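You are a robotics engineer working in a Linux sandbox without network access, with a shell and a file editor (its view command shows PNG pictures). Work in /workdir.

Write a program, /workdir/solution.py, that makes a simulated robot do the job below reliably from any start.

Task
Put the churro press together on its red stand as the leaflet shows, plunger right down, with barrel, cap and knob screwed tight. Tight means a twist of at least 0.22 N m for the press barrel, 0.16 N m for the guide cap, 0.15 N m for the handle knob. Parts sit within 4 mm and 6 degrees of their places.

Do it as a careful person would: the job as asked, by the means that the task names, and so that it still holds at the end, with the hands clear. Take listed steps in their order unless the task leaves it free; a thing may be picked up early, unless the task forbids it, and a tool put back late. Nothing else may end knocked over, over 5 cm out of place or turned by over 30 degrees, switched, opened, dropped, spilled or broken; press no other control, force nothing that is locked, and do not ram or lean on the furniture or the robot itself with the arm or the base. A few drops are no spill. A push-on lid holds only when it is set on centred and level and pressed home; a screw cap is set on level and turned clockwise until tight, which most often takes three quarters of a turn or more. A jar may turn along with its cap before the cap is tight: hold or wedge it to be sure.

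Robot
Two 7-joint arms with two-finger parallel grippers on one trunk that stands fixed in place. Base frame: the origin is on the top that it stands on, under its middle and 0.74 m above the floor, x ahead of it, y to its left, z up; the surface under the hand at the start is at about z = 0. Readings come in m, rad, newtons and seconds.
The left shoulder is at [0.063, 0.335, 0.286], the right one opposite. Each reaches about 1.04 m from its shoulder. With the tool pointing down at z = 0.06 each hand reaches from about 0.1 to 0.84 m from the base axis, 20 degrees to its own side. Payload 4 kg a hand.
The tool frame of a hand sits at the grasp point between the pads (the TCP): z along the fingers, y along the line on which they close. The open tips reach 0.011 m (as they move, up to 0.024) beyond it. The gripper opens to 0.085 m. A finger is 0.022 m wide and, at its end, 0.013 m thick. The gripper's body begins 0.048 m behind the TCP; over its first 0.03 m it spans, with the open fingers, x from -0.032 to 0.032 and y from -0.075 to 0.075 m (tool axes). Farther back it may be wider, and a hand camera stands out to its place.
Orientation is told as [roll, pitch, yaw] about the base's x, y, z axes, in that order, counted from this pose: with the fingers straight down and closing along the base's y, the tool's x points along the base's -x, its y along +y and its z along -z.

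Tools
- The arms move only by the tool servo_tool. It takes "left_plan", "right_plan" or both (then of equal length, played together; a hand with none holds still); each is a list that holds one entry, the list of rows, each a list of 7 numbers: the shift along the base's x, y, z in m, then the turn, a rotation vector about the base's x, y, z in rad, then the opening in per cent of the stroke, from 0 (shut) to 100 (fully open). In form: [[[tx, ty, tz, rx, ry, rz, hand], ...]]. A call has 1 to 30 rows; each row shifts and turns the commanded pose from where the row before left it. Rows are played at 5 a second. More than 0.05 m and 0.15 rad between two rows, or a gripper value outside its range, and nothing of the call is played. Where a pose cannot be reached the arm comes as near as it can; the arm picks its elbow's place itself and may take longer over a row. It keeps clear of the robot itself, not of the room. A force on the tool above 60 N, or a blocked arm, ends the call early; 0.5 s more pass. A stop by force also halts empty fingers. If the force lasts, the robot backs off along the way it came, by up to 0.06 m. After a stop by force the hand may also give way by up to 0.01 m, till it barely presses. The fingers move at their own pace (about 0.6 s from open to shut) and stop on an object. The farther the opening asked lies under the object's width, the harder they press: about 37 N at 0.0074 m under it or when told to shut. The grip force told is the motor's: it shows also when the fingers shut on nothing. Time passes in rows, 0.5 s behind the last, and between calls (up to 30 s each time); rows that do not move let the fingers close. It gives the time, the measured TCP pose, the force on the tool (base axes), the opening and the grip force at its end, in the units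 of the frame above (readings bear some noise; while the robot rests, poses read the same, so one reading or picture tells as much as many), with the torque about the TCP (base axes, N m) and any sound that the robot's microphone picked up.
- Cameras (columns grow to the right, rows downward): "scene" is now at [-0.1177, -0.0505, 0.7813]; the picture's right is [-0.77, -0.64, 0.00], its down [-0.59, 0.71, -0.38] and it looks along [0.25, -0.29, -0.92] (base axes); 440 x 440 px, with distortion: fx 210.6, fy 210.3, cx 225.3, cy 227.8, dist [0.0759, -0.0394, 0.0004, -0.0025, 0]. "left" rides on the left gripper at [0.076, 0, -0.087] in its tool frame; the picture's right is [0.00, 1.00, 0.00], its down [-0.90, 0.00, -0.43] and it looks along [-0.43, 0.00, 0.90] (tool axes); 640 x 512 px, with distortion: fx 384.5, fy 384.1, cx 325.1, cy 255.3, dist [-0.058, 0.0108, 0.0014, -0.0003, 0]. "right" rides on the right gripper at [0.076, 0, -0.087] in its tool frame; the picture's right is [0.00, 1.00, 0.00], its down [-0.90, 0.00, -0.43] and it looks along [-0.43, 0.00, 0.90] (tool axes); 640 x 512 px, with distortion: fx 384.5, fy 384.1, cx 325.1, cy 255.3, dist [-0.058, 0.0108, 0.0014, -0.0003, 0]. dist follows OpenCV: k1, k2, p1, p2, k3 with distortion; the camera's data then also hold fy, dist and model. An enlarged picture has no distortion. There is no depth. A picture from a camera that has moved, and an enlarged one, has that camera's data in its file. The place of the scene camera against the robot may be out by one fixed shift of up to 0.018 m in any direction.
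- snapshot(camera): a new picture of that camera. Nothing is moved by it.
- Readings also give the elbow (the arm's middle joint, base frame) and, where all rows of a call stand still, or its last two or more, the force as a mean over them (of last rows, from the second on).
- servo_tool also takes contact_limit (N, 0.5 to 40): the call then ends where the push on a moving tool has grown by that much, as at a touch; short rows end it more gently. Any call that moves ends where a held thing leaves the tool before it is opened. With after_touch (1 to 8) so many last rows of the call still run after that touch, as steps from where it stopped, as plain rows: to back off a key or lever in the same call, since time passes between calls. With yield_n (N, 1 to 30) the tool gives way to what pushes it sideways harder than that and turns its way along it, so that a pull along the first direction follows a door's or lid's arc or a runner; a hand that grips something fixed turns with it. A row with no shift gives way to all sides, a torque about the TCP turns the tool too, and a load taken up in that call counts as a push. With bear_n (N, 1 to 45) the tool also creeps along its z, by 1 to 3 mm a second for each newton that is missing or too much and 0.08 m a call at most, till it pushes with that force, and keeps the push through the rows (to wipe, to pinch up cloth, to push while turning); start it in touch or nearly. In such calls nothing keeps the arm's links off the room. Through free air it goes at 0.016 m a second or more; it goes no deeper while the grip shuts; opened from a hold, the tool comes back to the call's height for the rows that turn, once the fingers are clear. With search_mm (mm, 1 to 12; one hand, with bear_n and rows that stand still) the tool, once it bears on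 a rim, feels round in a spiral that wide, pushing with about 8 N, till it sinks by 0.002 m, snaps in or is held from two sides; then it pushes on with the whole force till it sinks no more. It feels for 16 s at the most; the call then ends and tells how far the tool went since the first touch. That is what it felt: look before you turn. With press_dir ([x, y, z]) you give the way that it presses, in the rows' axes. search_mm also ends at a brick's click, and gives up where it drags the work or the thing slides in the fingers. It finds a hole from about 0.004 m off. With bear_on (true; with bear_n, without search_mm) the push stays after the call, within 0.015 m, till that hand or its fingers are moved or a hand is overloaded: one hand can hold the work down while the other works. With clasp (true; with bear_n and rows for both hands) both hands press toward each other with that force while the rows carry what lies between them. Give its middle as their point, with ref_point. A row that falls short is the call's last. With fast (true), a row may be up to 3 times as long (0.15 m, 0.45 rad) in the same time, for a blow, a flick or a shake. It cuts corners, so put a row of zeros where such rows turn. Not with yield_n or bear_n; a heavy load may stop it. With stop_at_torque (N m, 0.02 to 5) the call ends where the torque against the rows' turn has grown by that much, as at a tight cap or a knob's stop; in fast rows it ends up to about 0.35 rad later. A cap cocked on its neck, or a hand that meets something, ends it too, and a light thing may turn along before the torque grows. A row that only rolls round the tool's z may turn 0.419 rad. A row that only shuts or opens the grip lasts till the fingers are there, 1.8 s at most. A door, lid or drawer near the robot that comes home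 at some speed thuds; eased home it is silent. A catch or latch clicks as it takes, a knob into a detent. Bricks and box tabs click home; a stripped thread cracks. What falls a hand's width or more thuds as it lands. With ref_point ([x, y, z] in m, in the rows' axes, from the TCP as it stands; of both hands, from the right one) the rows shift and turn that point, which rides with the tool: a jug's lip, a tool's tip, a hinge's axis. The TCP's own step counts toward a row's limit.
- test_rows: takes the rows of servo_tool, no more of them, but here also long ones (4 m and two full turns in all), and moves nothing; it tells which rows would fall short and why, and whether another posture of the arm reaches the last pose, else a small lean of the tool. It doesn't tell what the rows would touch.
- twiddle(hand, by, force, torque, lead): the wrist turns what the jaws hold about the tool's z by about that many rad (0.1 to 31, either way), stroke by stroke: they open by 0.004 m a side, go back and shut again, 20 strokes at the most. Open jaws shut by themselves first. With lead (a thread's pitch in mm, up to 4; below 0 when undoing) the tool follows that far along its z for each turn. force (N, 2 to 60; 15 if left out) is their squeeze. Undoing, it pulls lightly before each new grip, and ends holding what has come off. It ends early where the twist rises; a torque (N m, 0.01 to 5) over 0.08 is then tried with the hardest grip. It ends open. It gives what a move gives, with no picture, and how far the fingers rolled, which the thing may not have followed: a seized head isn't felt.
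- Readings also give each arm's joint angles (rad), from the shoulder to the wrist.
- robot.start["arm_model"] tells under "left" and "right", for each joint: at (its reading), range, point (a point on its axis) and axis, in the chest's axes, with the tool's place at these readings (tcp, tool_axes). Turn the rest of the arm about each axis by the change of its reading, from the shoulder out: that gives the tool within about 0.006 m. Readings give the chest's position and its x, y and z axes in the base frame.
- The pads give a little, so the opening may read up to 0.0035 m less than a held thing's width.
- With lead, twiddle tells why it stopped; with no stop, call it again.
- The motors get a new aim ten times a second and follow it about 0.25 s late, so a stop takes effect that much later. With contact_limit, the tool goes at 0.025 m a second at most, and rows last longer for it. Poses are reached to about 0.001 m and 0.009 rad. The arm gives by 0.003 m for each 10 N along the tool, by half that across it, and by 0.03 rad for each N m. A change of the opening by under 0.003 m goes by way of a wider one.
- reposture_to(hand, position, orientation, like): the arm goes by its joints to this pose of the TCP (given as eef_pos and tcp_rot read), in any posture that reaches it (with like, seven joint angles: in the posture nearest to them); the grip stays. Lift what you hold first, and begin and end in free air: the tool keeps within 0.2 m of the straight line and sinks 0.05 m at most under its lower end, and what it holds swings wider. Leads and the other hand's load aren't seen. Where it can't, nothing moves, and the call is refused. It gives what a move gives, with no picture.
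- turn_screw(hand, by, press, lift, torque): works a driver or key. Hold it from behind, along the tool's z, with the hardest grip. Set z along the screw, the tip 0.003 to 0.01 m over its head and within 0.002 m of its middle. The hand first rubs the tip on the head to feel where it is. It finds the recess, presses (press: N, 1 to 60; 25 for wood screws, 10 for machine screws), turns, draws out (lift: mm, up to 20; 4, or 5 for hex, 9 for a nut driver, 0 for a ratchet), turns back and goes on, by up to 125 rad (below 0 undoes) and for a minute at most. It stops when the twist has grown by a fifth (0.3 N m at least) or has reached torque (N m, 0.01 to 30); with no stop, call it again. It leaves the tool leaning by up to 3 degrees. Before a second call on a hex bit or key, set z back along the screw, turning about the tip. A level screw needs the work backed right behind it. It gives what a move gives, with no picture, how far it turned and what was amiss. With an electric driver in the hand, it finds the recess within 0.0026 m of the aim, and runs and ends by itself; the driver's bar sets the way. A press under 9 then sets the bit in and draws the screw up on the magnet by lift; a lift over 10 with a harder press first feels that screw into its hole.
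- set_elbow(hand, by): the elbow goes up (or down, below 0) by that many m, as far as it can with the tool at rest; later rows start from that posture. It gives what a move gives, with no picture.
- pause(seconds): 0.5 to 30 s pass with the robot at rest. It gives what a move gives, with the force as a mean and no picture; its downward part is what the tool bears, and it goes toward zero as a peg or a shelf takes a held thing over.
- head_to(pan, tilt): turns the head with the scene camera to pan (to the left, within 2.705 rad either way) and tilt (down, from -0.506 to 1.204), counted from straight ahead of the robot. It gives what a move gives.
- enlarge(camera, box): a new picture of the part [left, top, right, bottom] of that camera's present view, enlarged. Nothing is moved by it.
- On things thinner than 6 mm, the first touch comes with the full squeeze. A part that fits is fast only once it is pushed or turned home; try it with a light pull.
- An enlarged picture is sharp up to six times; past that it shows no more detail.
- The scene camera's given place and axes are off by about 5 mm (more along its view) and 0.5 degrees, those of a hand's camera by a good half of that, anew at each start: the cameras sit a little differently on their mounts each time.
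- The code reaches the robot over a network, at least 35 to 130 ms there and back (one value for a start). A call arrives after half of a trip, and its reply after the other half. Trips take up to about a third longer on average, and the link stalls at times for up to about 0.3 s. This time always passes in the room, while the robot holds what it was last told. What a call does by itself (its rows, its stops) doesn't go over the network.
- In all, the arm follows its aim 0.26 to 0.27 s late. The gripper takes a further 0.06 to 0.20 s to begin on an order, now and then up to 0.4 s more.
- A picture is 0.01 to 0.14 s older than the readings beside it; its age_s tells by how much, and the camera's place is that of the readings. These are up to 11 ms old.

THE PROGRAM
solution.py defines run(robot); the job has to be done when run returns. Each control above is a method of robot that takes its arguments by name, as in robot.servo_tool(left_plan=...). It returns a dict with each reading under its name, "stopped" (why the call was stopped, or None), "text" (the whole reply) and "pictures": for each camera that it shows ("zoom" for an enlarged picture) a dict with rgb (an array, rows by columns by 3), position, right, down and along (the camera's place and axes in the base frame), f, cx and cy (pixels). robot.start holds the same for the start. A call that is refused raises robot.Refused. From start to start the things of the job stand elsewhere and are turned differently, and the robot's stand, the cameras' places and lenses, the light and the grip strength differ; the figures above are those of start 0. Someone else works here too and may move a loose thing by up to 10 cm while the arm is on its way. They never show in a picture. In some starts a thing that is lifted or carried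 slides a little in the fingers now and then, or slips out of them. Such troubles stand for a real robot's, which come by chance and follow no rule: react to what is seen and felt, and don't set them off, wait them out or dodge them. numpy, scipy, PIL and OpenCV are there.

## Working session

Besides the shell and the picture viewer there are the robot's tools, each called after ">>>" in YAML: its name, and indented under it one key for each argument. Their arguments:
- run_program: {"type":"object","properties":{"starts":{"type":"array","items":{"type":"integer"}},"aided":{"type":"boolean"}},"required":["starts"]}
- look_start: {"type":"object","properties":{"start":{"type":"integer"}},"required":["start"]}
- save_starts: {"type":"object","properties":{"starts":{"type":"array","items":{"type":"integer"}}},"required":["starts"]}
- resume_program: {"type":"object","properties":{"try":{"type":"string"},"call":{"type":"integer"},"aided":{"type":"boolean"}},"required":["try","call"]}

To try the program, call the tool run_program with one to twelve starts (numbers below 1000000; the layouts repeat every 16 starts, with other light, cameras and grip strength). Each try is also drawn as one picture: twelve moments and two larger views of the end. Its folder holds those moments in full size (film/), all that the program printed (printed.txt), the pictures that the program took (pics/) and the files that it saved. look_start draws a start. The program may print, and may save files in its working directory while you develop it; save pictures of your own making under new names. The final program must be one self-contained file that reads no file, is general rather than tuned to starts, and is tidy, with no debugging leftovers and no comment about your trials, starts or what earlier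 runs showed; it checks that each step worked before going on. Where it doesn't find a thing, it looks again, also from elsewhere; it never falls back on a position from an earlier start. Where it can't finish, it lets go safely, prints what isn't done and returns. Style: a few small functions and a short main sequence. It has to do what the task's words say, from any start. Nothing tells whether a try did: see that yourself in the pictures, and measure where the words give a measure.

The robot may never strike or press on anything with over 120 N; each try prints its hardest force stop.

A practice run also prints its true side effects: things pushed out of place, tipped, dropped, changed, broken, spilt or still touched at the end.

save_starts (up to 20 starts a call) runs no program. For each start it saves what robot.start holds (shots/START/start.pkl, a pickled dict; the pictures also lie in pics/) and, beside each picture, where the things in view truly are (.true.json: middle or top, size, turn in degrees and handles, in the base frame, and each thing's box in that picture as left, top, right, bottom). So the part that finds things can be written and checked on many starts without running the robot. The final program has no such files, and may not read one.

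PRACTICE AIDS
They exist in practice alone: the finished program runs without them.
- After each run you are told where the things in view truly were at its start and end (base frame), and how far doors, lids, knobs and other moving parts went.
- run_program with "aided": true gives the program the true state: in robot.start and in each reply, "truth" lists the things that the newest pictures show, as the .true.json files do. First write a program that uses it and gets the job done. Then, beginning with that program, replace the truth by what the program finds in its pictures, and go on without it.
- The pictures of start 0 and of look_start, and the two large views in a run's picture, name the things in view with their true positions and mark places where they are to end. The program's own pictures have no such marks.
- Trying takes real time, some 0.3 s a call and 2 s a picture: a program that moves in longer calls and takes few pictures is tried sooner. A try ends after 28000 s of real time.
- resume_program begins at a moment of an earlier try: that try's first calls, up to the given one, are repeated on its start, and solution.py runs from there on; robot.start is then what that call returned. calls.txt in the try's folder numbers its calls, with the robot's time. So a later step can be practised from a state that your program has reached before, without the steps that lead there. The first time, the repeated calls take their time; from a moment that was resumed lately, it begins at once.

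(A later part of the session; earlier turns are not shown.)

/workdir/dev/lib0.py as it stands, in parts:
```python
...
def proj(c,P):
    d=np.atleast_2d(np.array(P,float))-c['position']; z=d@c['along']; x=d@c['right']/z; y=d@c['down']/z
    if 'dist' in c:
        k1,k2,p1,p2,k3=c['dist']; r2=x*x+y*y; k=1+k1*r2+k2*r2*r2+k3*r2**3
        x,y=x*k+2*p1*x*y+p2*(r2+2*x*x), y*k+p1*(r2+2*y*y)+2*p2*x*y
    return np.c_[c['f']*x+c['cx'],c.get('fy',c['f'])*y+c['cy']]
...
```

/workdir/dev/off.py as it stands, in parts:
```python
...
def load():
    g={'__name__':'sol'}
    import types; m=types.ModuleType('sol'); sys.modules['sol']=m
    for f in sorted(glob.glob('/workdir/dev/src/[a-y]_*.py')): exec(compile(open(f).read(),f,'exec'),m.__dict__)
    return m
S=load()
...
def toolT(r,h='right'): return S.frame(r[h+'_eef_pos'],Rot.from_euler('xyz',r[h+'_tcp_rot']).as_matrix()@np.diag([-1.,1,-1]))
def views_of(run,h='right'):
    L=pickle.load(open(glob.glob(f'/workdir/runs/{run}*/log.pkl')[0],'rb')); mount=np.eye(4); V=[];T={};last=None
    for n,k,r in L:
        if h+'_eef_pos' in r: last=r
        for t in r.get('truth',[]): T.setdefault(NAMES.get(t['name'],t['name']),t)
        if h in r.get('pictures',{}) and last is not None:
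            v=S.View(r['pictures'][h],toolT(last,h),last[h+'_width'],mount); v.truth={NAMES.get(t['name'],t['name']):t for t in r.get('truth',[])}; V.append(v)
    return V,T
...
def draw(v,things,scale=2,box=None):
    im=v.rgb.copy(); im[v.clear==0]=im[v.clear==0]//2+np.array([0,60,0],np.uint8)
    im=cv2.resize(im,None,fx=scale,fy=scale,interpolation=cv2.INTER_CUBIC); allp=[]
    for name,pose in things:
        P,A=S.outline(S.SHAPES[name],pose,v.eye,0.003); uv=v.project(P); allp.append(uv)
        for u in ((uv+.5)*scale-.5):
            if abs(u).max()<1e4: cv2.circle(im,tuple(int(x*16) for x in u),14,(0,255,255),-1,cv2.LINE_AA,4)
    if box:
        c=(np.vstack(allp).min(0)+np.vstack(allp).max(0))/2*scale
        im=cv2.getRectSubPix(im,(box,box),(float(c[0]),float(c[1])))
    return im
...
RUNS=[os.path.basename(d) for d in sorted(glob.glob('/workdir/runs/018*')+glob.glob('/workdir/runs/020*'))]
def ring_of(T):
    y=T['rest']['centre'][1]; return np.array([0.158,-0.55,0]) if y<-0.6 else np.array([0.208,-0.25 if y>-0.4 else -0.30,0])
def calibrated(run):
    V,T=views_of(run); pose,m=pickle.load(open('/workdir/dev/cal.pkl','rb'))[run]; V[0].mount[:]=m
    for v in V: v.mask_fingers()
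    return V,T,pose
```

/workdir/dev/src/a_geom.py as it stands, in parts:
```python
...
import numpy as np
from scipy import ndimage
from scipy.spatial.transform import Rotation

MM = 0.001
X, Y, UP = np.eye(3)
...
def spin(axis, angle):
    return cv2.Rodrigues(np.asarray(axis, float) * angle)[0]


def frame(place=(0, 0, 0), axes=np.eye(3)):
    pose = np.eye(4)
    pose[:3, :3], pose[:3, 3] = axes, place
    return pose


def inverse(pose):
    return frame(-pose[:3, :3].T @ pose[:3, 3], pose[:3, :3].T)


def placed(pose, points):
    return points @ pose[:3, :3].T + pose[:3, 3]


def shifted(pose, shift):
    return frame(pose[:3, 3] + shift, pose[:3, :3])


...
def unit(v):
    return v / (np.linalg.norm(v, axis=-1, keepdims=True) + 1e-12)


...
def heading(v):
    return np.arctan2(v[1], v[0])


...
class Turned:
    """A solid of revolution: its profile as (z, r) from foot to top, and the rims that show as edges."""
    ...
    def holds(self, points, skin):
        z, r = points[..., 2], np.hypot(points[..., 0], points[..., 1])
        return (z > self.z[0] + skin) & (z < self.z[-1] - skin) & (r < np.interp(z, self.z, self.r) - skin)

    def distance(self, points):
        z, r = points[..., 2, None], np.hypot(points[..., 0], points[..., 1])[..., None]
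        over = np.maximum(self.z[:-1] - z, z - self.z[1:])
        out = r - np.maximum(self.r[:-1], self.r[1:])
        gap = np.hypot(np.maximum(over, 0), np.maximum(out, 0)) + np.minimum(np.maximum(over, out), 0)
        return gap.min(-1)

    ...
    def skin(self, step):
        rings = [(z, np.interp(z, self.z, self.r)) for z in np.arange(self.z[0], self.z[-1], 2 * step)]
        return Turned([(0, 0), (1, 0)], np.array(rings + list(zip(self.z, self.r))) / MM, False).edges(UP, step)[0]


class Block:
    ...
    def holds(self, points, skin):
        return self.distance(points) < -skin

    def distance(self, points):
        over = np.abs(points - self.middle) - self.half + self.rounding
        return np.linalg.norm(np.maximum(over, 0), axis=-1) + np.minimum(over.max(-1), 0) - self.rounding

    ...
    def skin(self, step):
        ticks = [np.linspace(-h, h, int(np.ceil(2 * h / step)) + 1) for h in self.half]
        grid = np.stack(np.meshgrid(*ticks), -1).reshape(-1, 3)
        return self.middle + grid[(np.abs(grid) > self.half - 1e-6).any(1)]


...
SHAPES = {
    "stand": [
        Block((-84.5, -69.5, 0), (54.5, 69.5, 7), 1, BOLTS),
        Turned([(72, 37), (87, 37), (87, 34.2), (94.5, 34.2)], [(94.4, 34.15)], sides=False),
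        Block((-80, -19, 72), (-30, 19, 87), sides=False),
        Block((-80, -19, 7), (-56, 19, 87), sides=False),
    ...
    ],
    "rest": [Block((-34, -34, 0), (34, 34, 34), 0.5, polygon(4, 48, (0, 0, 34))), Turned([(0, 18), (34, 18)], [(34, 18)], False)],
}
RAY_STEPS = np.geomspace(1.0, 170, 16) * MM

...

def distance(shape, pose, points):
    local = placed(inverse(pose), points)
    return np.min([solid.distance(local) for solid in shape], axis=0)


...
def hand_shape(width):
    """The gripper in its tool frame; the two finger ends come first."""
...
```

```bash
cd /workdir; cat > dev/src/b_vision.py <<'E'

# ---------------------------------------------------------------- pictures

# Colours against the table's wood, with their spreads: log(red/green), log(green/blue), log(brightness).
TINTS = {
    "wood": ((0, 0, -0.15), (0.04, 0.06, 0.5)),
    "floor": ((0.03, -0.2, -0.85), (0.07, 0.08, 0.4)),
    "stand": ((0.52, -0.27, -0.48), (0.3, 0.15, 0.5)),
    "nozzle": ((0.12, 0.46, -0.62), (0.15, 0.3, 0.6)),
    "barrel": ((-0.03, -0.13, -0.24), (0.12, 0.15, 0.5)),
    "plunger": ((-0.07, -0.19, -0.12), (0.12, 0.15, 0.5)),
    "cap": ((0.5, -0.15, -0.46), (0.3, 0.15, 0.5)),
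    "handle": ((0.09, 0.12, -0.14), (0.06, 0.08, 0.4)),
    "knob": ((-0.03, -0.14, -0.85), (0.15, 0.2, 0.4)),
    "rest": ((0.11, 0.12, -0.2), (0.06, 0.08, 0.5)),
}


def likeness(tint, name):
    middle, spread = np.float32(TINTS[name])
    return np.exp(-0.5 * (((tint - middle) / spread) ** 2).sum(-1))


def sample(image, pixels, mode=cv2.INTER_LINEAR):
    return cv2.remap(image, np.ascontiguousarray(pixels, np.float32), None, mode)


class Camera:
    """What is learnt about a hand camera: the correction of its given pose, and how it shows the wood."""

    def __init__(self):
        self.mount, self.wood = np.eye(4), None


class View:
    """One undistorted hand-camera picture; `fixed` lists the (shape, pose) pairs that may hide things."""

    def __init__(self, picture, tool, width, camera, fixed=()):
        self.lens = np.array([[picture["f"], 0, picture["cx"]], [0, picture.get("fy", picture["f"]), picture["cy"]], UP])
        bend = np.array(picture.get("dist", [0.0] * 5))
        self.rgb = cv2.undistort(np.ascontiguousarray(picture["rgb"]), self.lens, bend)
        axes = np.array([picture["right"], picture["down"], picture["along"]]).T
        self.given = frame(picture["position"], Rotation.from_matrix(axes).as_matrix())
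        self.tool, self.camera, self.fixed = tool, camera, fixed
        self.clear = self.beside_fingers(width)
        self.tint = self.tint_against_wood()
        self.slopes, self.field = self.slopes_at(0.7), self.edge_field(1.0, 6.0)

    @property
    def pose(self):
        return self.given @ self.camera.mount

    @property
    def eye(self):
        return self.pose[:3, 3]

    def project(self, points):
        local = placed(inverse(self.pose), points)
        return (local / np.maximum(local[..., 2:], 0.01)) @ self.lens[:2].T

    def shows(self, points):
        return sample(self.clear, self.project(points)[None], cv2.INTER_NEAREST)[0] > 0

    def beside_fingers(self, width):
        clear = np.zeros(self.rgb.shape[:2], np.uint8)
        clear[2:-2, 2:-2] = 1
        for block in hand_shape(width)[:9]:
            corners = self.project(placed(self.tool, block.corners)).round().astype(np.int32)
            cv2.fillConvexPoly(clear, cv2.convexHull(corners), 0)
        return cv2.erode(clear, np.ones((9, 9), np.uint8))

    def tint_against_wood(self):
        logs = np.log(cv2.blur(self.rgb, (3, 3)).astype(np.float32) + 8)
        tint = np.dstack([logs[..., 0] - logs[..., 1], logs[..., 1] - logs[..., 2], logs.mean(-1)])
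        if self.camera.wood is None:
            woody = (np.abs(tint - (0.25, 0.45, 5.0)) < (0.17, 0.22, 0.7)).all(-1)
            self.camera.wood = np.median(tint[woody], axis=0) if woody.mean() > 0.05 else None
        return tint - (np.float32([0.23, 0.39, 4.9]) if self.camera.wood is None else self.camera.wood)

    def slopes_at(self, blur):
        smooth = cv2.GaussianBlur(self.rgb.astype(np.float32), (0, 0), blur)
        return cv2.Scharr(smooth, -1, 1, 0, scale=1 / 32), cv2.Scharr(smooth, -1, 0, 1, scale=1 / 32)

    def edge_field(self, blur, faint):
        """Each pixel's edge direction as a doubled angle, of length 0 (plain) to 1 (sharp edge)."""
        gx, gy = self.slopes_at(blur)
        xx, xy, yy = (np.einsum("ijk,ijk->ij", a, b) for a, b in ((gx, gx), (gx, gy), (gy, gy)))
        field = np.dstack([xx - yy, 2 * xy]) * (self.clear / (xx + yy + faint**2))[..., None]
        return cv2.GaussianBlur(field.astype(np.float32), (0, 0), 0.8)

    def outline(self, name, pose, step):
        """The thing's edges that face the camera: their points, pixels and normals in the picture."""
        points, along = edges_seen(SHAPES[name], pose, self.eye, step, self.fixed)
        pixels = self.project(points)
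        return points, pixels, unit(self.project(points + along * MM) - pixels)[:, ::-1] * (1, -1)

    def colour_match(self, name, pose):
        points = placed(pose, SKINS[name])
        points = points[self.shows(points)]
        if len(points) < 10:
            return 0.0
        return likeness(np.median(sample(self.tint, self.project(points)[None])[0], axis=0), name)


# ---------------------------------------------------------------- fitting outlines to pictures

ON_TABLE = np.diag([0.01, 0.01, 0, 0, 0, 0.2])


def doubled(normals):
    nx, ny = normals.T
    return np.c_[nx * nx - ny * ny, 2 * nx * ny].astype(np.float32).ravel()


def nearest_edges(view, pixels, normals, reach):
    """The offset and the strength of the edge found along each normal."""
    offsets = np.arange(-reach - 1, reach + 1.01, 0.5)
    gx, gy = (sample(slope, pixels[:, None] + offsets[:, None] * normals[:, None]) for slope in view.slopes)
    nx, ny = normals.T[..., None, None]
    power = np.linalg.norm(gx * nx + gy * ny, axis=-1)
    askew = np.linalg.norm(gy * nx - gx * ny, axis=-1)[:, 1:-1]
    before, here, after = power[:, :-2], power[:, 1:-1], power[:, 2:]
    peaks = here * ((here >= before) & (here > after) & (askew < 0.5 * here + 0.5))
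    merit = peaks / (peaks + 25) * np.exp(-0.5 * (offsets[1:-1] / (0.7 * reach)) ** 2)
    best = np.arange(len(pixels)), merit.argmax(1)
    between = 0.25 * (before - after)[best] / np.minimum((before + after - 2 * here)[best], -1e-6)
    return offsets[1:-1][best[1]] + np.clip(between, -0.5, 0.5), peaks[best]


def slid_edges(view, pixels, normals, reach):
    """The offsets along the normals for the shift and scale that suit the whole outline best."""
    ticks, field = np.linspace(-reach, reach, 25), view.edge_field(reach / 12, 120 / reach)
    shifts = np.stack(np.meshgrid(ticks, ticks), -1).reshape(-1, 1, 2)
    moves = np.vstack([shifts + growth * (pixels - pixels.mean(0)) for growth in (-0.04, -0.02, 0, 0.02, 0.04)])
    few = slice(None, None, 1 + len(pixels) // 120)
    scores = sample(field, pixels[few] + moves[:, few]).reshape(len(moves), -1) @ doubled(normals[few])
    best = moves[(scores * np.exp(-0.2 * (moves[:, few] ** 2).sum(2).mean(1) / reach**2)).argmax()]
    return (normals * best).sum(1)


def edge_equations(view, name, pose, reach):
    """Equations for a small move of the thing (6) and of the camera on its mount (6), and the edges' support."""
    step = max(MM, np.linalg.norm(view.eye - pose[:3, 3]) * 0.008)
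    points, pixels, normals = view.outline(name, pose, step)
    clear = view.shows(points) if len(points) else np.zeros(0, bool)
    if clear.sum() < 10:
        return np.zeros((0, 12)), np.zeros(0), np.zeros(0), 0.0
    points, pixels, normals = points[clear], pixels[clear], normals[clear]
    if reach > 8:
        offsets = slid_edges(view, pixels, normals, reach)
        firm = weights = np.full(len(points), 0.5)
    else:
        offsets, power = nearest_edges(view, pixels, normals, reach)
        firm = power**2 / (power**2 + 5.0**2)
        weights = firm / (1 + (offsets / (0.35 * reach)) ** 2) ** 2
    local = placed(inverse(view.pose), points)
    pull = np.c_[normals, -(normals * local[:, :2]).sum(1) / local[:, 2]] * view.lens[0, 0] / local[:, 2:]
    push = pull @ view.pose[:3, :3].T
    rows = np.c_[push, np.cross(points - pose[:3, 3], push), -pull, -np.cross(local, pull)]
    return rows, offsets, weights, firm @ np.exp(-0.5 * offsets**2) / (len(points) + 0.2 * len(clear))


def nudged(pose, move):
    return frame(pose[:3, 3] + move[:3], spin(move[3:], 1.0) @ pose[:3, :3])


def fit(name, pose, views, slack=ON_TABLE, reaches=(5, 4, 3, 2, 2, 1.5), mount_slack=(0,) * 6):
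    """Moves the thing's outline onto the edges in the pictures; the columns of `slack` are its likely moves.

    With `mount_slack` the camera's mount is corrected as well. Returns the pose and each picture's support.
    """
    basis, camera = block_diag(slack, np.diag(mount_slack)), views[0].camera
    total = np.zeros(basis.shape[1])
    for reach in reaches:
        parts = [edge_equations(view, name, pose, reach) for view in views]
        rows, offsets, weights = (np.concatenate([part[i] for part in parts]) for i in range(3))
        rows = rows @ basis
        move = np.linalg.solve(rows.T * weights @ rows + np.eye(len(total)), rows.T * weights @ offsets - total)
        total += move
        pose = nudged(pose, basis[:6] @ move)
        camera.mount = camera.mount @ nudged(np.eye(4), basis[6:] @ move)
    return pose, np.array([part[3] for part in parts])


# ---------------------------------------------------------------- finding things on the table

TILE, CELL = 0.096, 0.004
TICKS = np.arange(-TILE / 2, TILE / 2 - 1e-6, CELL, dtype=np.float32)


def best_views(scores):
    """One score from several pictures: a thing has to show in two or three of them."""
    weights = np.array([1.0, 1.0, 0.5])[: len(scores)]
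    return np.tensordot(weights / weights.sum(), -np.sort(-np.asarray(scores), axis=0)[: len(weights)], 1)


def tile_scores(name, pose, view):
    """How well the outline lies on edges, for each small shift of the pose along the table."""
    if (np.abs(view.project(pose[:3, 3]) - view.lens[:2, 2]) > (380, 320)).any():
        return np.zeros((len(TICKS), len(TICKS)))
    points, pixels, normals = view.outline(name, pose, 0.007)
    if len(points) < 10:
        return np.zeros((len(TICKS), len(TICKS)))
    dx, dy = (np.float32(view.project(points + d) - view.project(points - d)) / 0.06 for d in (X * 0.03, Y * 0.03))
    grid = (np.float32(pixels) + TICKS[:, None, None] * dx)[:, None] + TICKS[:, None, None] * dy
    found = sample(view.field, grid.reshape(-1, len(points), 2)).reshape(len(TICKS), len(TICKS), -1)
    return found @ doubled(normals) / len(points)


def coloured_tiles(name, views, centre, radius):
    """The middles of those squares of table round the centre where the thing's colour shows."""
    count = np.ceil(radius / TILE - 0.5)
    steps = np.arange(-count, count + 1) * TILE
    tiles = np.array([(centre[0] + x, centre[1] + y, 0) for x in steps for y in steps])
    cells = np.array([(x, y, 0.015) for x in TICKS[::2] for y in TICKS[::2]])
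    maps = [cv2.blur(likeness(view.tint, name) * view.clear, (7, 7)) for view in views]
    shown = best_views([sample(m, view.project(tiles[:, None] + cells)) for m, view in zip(maps, views)])
    return tiles[shown.max(1) > 0.35]


def candidates(name, attitudes, views, tiles, count=5):
    """The likeliest poses in the tiles, for the given attitudes (poses over the origin)."""
    found, chosen = [], []
    for tile, attitude in itertools.product(tiles, attitudes):
        scores = best_views([tile_scores(name, shifted(attitude, tile), view) for view in views])
        i, j = np.unravel_index(scores.argmax(), scores.shape)
        found.append((scores[i, j], shifted(attitude, tile + (TICKS[i], TICKS[j], 0))))
    for _, pose in sorted(found, key=lambda item: -item[0]):
        apart = [(np.abs(pose - other)[:3] @ (0.03, 0.03, 0.03, 1)).max() for other in chosen]
        if len(chosen) < count and min(apart, default=1) > 0.015:
            chosen.append(pose)
    return chosen


def judged(name, pose, views):
    """The fitted pose and how sure it is, from edges and colour."""
    pose, support = fit(name, pose, views)
    return pose, float(best_views(support * np.sqrt([view.colour_match(name, pose) for view in views])))


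def standing(name):
    """The attitudes in which a thing stands on its foot."""
    turns = {"stand": range(0, 360, 15), "handle": range(0, 180, 10), "rest": range(0, 90, 15)}.get(name, [0])
    return [frame(axes=spin(UP, np.radians(turn))) for turn in turns]


def find(name, views, centre, radius, attitudes):
    poses = candidates(name, attitudes, views, coloured_tiles(name, views, centre, radius))
    return max((judged(name, pose, views) for pose in poses), key=lambda item: item[1], default=(None, 0.0))


def clutter(views, known, centre):
    """Points on whatever else stands on the table: the space through which no picture shows wood or floor."""
    ticks = np.arange(-0.4, 0.4, 0.01), np.arange(-0.55, 0.55, 0.01), np.arange(0.005, 0.28, 0.015)
    grid = np.stack(np.meshgrid(*ticks, indexing="ij"), -1) + centre * (1, 1, 0)
    seen, empty = np.zeros(grid.shape[:3]), np.zeros(grid.shape[:3], bool)
    for view in views:
        bare = np.maximum(likeness(view.tint, "wood"), likeness(view.tint, "floor")) > 0.4
        bare = cv2.erode(np.uint8(bare) * view.clear, np.ones((5, 5), np.uint8))
        pixels = view.project(grid.reshape(len(grid), -1, 3))
        seen += sample(view.clear, pixels, cv2.INTER_NEAREST).reshape(seen.shape)
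        empty |= sample(bare, pixels, cv2.INTER_NEAREST).reshape(seen.shape) > 0
    solid = ~empty
    solid[..., 0] &= (seen[..., 0] > 1) & (np.min([distance(*thing, grid[:, :, 0]) for thing in known], 0) > 0.025)
    solid[..., 0] = ndimage.binary_opening(solid[..., 0], np.ones((3, 3)))
    solid = np.logical_and.accumulate(solid, axis=2)
    return grid[solid & ~ndimage.binary_erosion(solid, border_value=1)]
E
python3 - <<'E'
p='/workdir/dev/src/a_geom.py'; s=open(p).read()
a=s.index('RAY_STEPS'); b=s.index('def distance(shape')
s=s[:a]+'''SKINS = {name: np.vstack([solid.skin(5 * MM) for solid in shape]) for name, shape in SHAPES.items()}
RAY_STEPS = np.geomspace(1.0, 170, 16) * MM


def edges_seen(shape, pose, eye, step, others):
    """Points and directions of the edges that neither the shape itself nor the others hide from the eye."""
    edges = [solid.edges(placed(inverse(pose), eye), step) for solid in shape]
    points, along = (np.vstack(part) for part in zip(*edges))
    points, along = placed(pose, points), along @ pose[:3, :3].T
    rays, seen = points[:, None] + unit(eye - points)[:, None] * RAY_STEPS[:, None], np.ones(len(points), bool)
    for solids, place in [(shape, pose), *others]:
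        local = placed(inverse(place), rays)
        seen &= ~np.any([solid.holds(local, 0.2 * MM).any(1) for solid in solids], axis=0)
    return points[seen], along[seen]


'''+s[b:]
s=s.replace("from scipy import ndimage\n","from scipy import ndimage\nfrom scipy.linalg import block_diag\n")
s=s.replace('''[(34, 18)], False)],
}''','''[(34, 18)], False)],
    "arm base": [Turned([(0, 47), (330, 47)])],
}''')
open(p,'w').write(s)
p='/workdir/dev/off.py'; s=open(p).read()
s=s.replace("mount=np.eye(4); V=[]","mount=S.Camera(); V=[]").replace("def views_of(run,h='right'):","def views_of(run,h='right',m=None):").replace("    for n,k,r in L:\n","    if m is not None: mount.mount=m\n    for n,k,r in L:\n",1)
s=s.replace("P,A=S.outline(S.SHAPES[name],pose,v.eye,0.003); uv=v.project(P)","P,uv,_=v.outline(name,pose,0.003)")
a=s.index('def calibrated')
s=s[:a]+'''def calibrated(run):
    pose,m=pickle.load(open('/workdir/dev/cal.pkl','rb'))[run]; V,T=views_of(run,m=m)
    return V,T,pose
'''
open(p,'w').write(s)
E
cat > /tmp/t8.py <<'E'
import sys; sys.path.insert(0,'/workdir/dev')
from off import *
ims=[]
for run in RUNS:
    V,T=views_of(run); n=len(V)-3; t=time.time()
    p,sc=S.find('stand',V[:n],np.array([0.15,-0.335,0]),0.5,S.standing('stand')); t1=time.time()
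    line=f"{run[4:]} stand {sc:.2f} {np.linalg.norm(p[:3,3]-ring_of(T))*1e3:.0f}mm {np.degrees(S.heading(p[:3,0])):.0f}deg {t1-t:.1f}s"
    st,sup=S.fit('stand',p,V,S.ON_TABLE,(24,12,5,4,3,2,2,1.5),[3e-3]*3+[6e-3]*3)
    line+=f" -> {((st[:2,3]-ring_of(T)[:2])*1e3).round(1)} {time.time()-t1:.1f}s |"; t1=time.time(); known=[(S.SHAPES['stand'],st),(S.SHAPES['arm base'],S.frame((0.063,-0.335,0)))]
    for name in ['nozzle','barrel','plunger','cap','handle','knob','rest']:
        p,sc=S.find(name,V[:n],st[:3,3],0.4,S.standing(name)); known.append((S.SHAPES[name],p))
        line+=f" {name[:3]} {sc:.2f} {np.linalg.norm(p[:2,3]-T[name]['centre'][:2])*1e3:.0f}"
    t2=time.time(); C=S.clutter(V,known,st[:3,3])
    print(line,f"{t2-t1:.1f}s {time.time()-t2:.1f}s",len(C))
    im=np.zeros((330,440,3),np.uint8)
    def px(P): return np.c_[200-(P[:,1]-st[1,3])*380,165-(P[:,0]-st[0,3])*380].astype(int)
    for u,z in sorted(zip(px(C).tolist(),C[:,2]),key=lambda a:a[1]): cv2.circle(im,tuple(u),2,(int(60+z*700),int(z*900),120),-1)
    for sh,p in known:
        for u in px(S.placed(p,np.vstack([s.skin(.005) for s in sh]))): cv2.circle(im,tuple(u),1,(0,255,0),-1)
    ims.append(im)
tile(ims[2:])
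E
python3 /tmp/t8.py
```

```text
start16 stand 0.48 4mm -0deg 9.7s -> [ 0.5 -0.6] 1.3s | noz 0.48 1 bar 0.50 2 plu 0.53 2 cap 0.60 1 han 0.52 1 kno 0.41 2 res 0.57 1 5.8s 0.3s 5228
start17 stand 0.54 1mm -0deg 10.3s -> [-0.5  0. ] 1.2s | noz 0.53 0 bar 0.52 1 plu 0.60 1 cap 0.55 0 han 0.43 4 kno 0.55 1 res 0.59 1 6.1s 0.3s 3143
start18 stand 0.46 5mm 0deg 13.2s -> [ 0.2 -0.6] 1.3s | noz 0.49 0 bar 0.49 0 plu 0.55 1 cap 0.54 1 han 0.40 1 kno 0.54 2 res 0.57 1 6.6s 0.3s 5439
start21 stand 0.54 1mm 0deg 12.1s -> [ 0.5 -0. ] 1.2s | noz 0.55 0 bar 0.52 1 plu 0.57 1 cap 0.63 1 han 0.39 2 kno 0.59 0 res 0.63 0 5.5s 0.3s 3051
start22 stand 0.41 8mm -0deg 11.0s -> [ 0.2 -0.2] 1.1s | noz 0.49 3 bar 0.56 0 plu 0.59 0 cap 0.57 1 han 0.44 1 kno 0.59 0 res 0.57 0 7.8s 0.3s 5413
start28 stand 0.45 5mm 0deg 11.8s -> [ 0.6 -0.4] 1.2s | noz 0.54 1 bar 0.52 0 plu 0.61 2 cap 0.61 1 han 0.51 1 kno 0.59 1 res 0.60 0 6.0s 0.4s 2957
start35 stand 0.45 30mm -180deg 15.1s -> [-28.9  -0.6] 1.5s | noz 0.58 1 bar 0.52 0 plu 0.60 1 cap 0.63 2 han 0.46 2 kno 0.63 1 res 0.60 1 9.1s 0.3s 3167
start36 stand 0.46 4mm 0deg 14.0s -> [ 0.  -0.2] 1.2s | noz 0.50 1 bar 0.52 1 plu 0.62 0 cap 0.61 1 han 0.46 2 kno 0.53 1 res 0.56 1 7.6s 0.3s 2853
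start37 stand 0.46 4mm -0deg 15.1s -> [ 0.1 -0.5] 1.3s | noz 0.55 1 bar 0.50 1 plu 0.56 0 cap 0.61 0 han 0.38 1 kno 0.59 1 res 0.55 0 6.7s 0.3s 2965
start38 stand 0.53 5mm -0deg 15.6s -> [-0.3 -0.6] 1.3s | noz 0.47 3 bar 0.53 1 plu 0.52 0 cap 0.62 2 han 0.33 2 kno 0.61 1 res 0.60 1 7.5s 0.3s 4845
start39 stand 0.42 8mm 0deg 10.1s -> [0.1 0.4] 1.1s | noz 0.46 1 bar 0.56 0 plu 0.55 0 cap 0.55 1 han 0.44 4 kno 0.54 1 res 0.57 1 6.2s 0.3s 4768
start40 stand 0.61 2mm 0deg 11.6s -> [ 0.8 -0.7] 1.1s | noz 0.54 1 bar 0.55 1 plu 0.59 1 cap 0.50 1 han 0.46 1 kno 0.59 1 res 0.60 1 7.4s 0.3s 5208
start41 stand 0.41 29mm -180deg 12.5s -> [-28.4  -0.5] 1.3s | noz 0.43 2 bar 0.58 2 plu 0.63 1 cap 0.62 2 han 0.44 2 kno 0.59 1 res 0.59 2 7.8s 0.4s 3340
start42 stand 0.39 15mm -90deg 11.2s -> [-15.6 -15.4] 1.3s | noz 0.37 2 bar 0.49 1 plu 0.60 1 cap 0.57 2 han 0.32 1 kno 0.54 1 res 0.56 1 8.2s 0.4s 5581
start43 stand 0.40 9mm -0deg 19.1s -> [ 0.4 -0.2] 1.4s | noz 0.54 1 bar 0.45 1 plu 0.58 0 cap 0.61 0 han 0.38 1 kno 0.59 1 res 0.52 0 8.2s 0.4s 3427
start45 stand 0.49 3mm -0deg 16.8s -> [-0.5  0.7] 1.3s | noz 0.52 2 bar 0.46 1 plu 0.58 1 cap 0.58 2 han 0.45 0 kno 0.60 1 res 0.55 1 8.0s 0.4s 3399
start46 stand 0.53 5mm -0deg 18.8s -> [ 0.4 -0.7] 1.5s | noz 0.47 1 bar 0.52 1 plu 0.49 1 cap 0.58 2 han 0.35 1 kno 0.59 1 res 0.56 1 10.5s 0.5s 5037
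start47 stand 0.42 7mm 0deg 17.2s -> [ 0.4 -0.3] 1.5s | noz 0.57 0 bar 0.57 1 plu 0.56 1 cap 0.53 1 han 0.40 3 kno 0.58 0 res 0.59 0 9.8s 0.5s 5147
```

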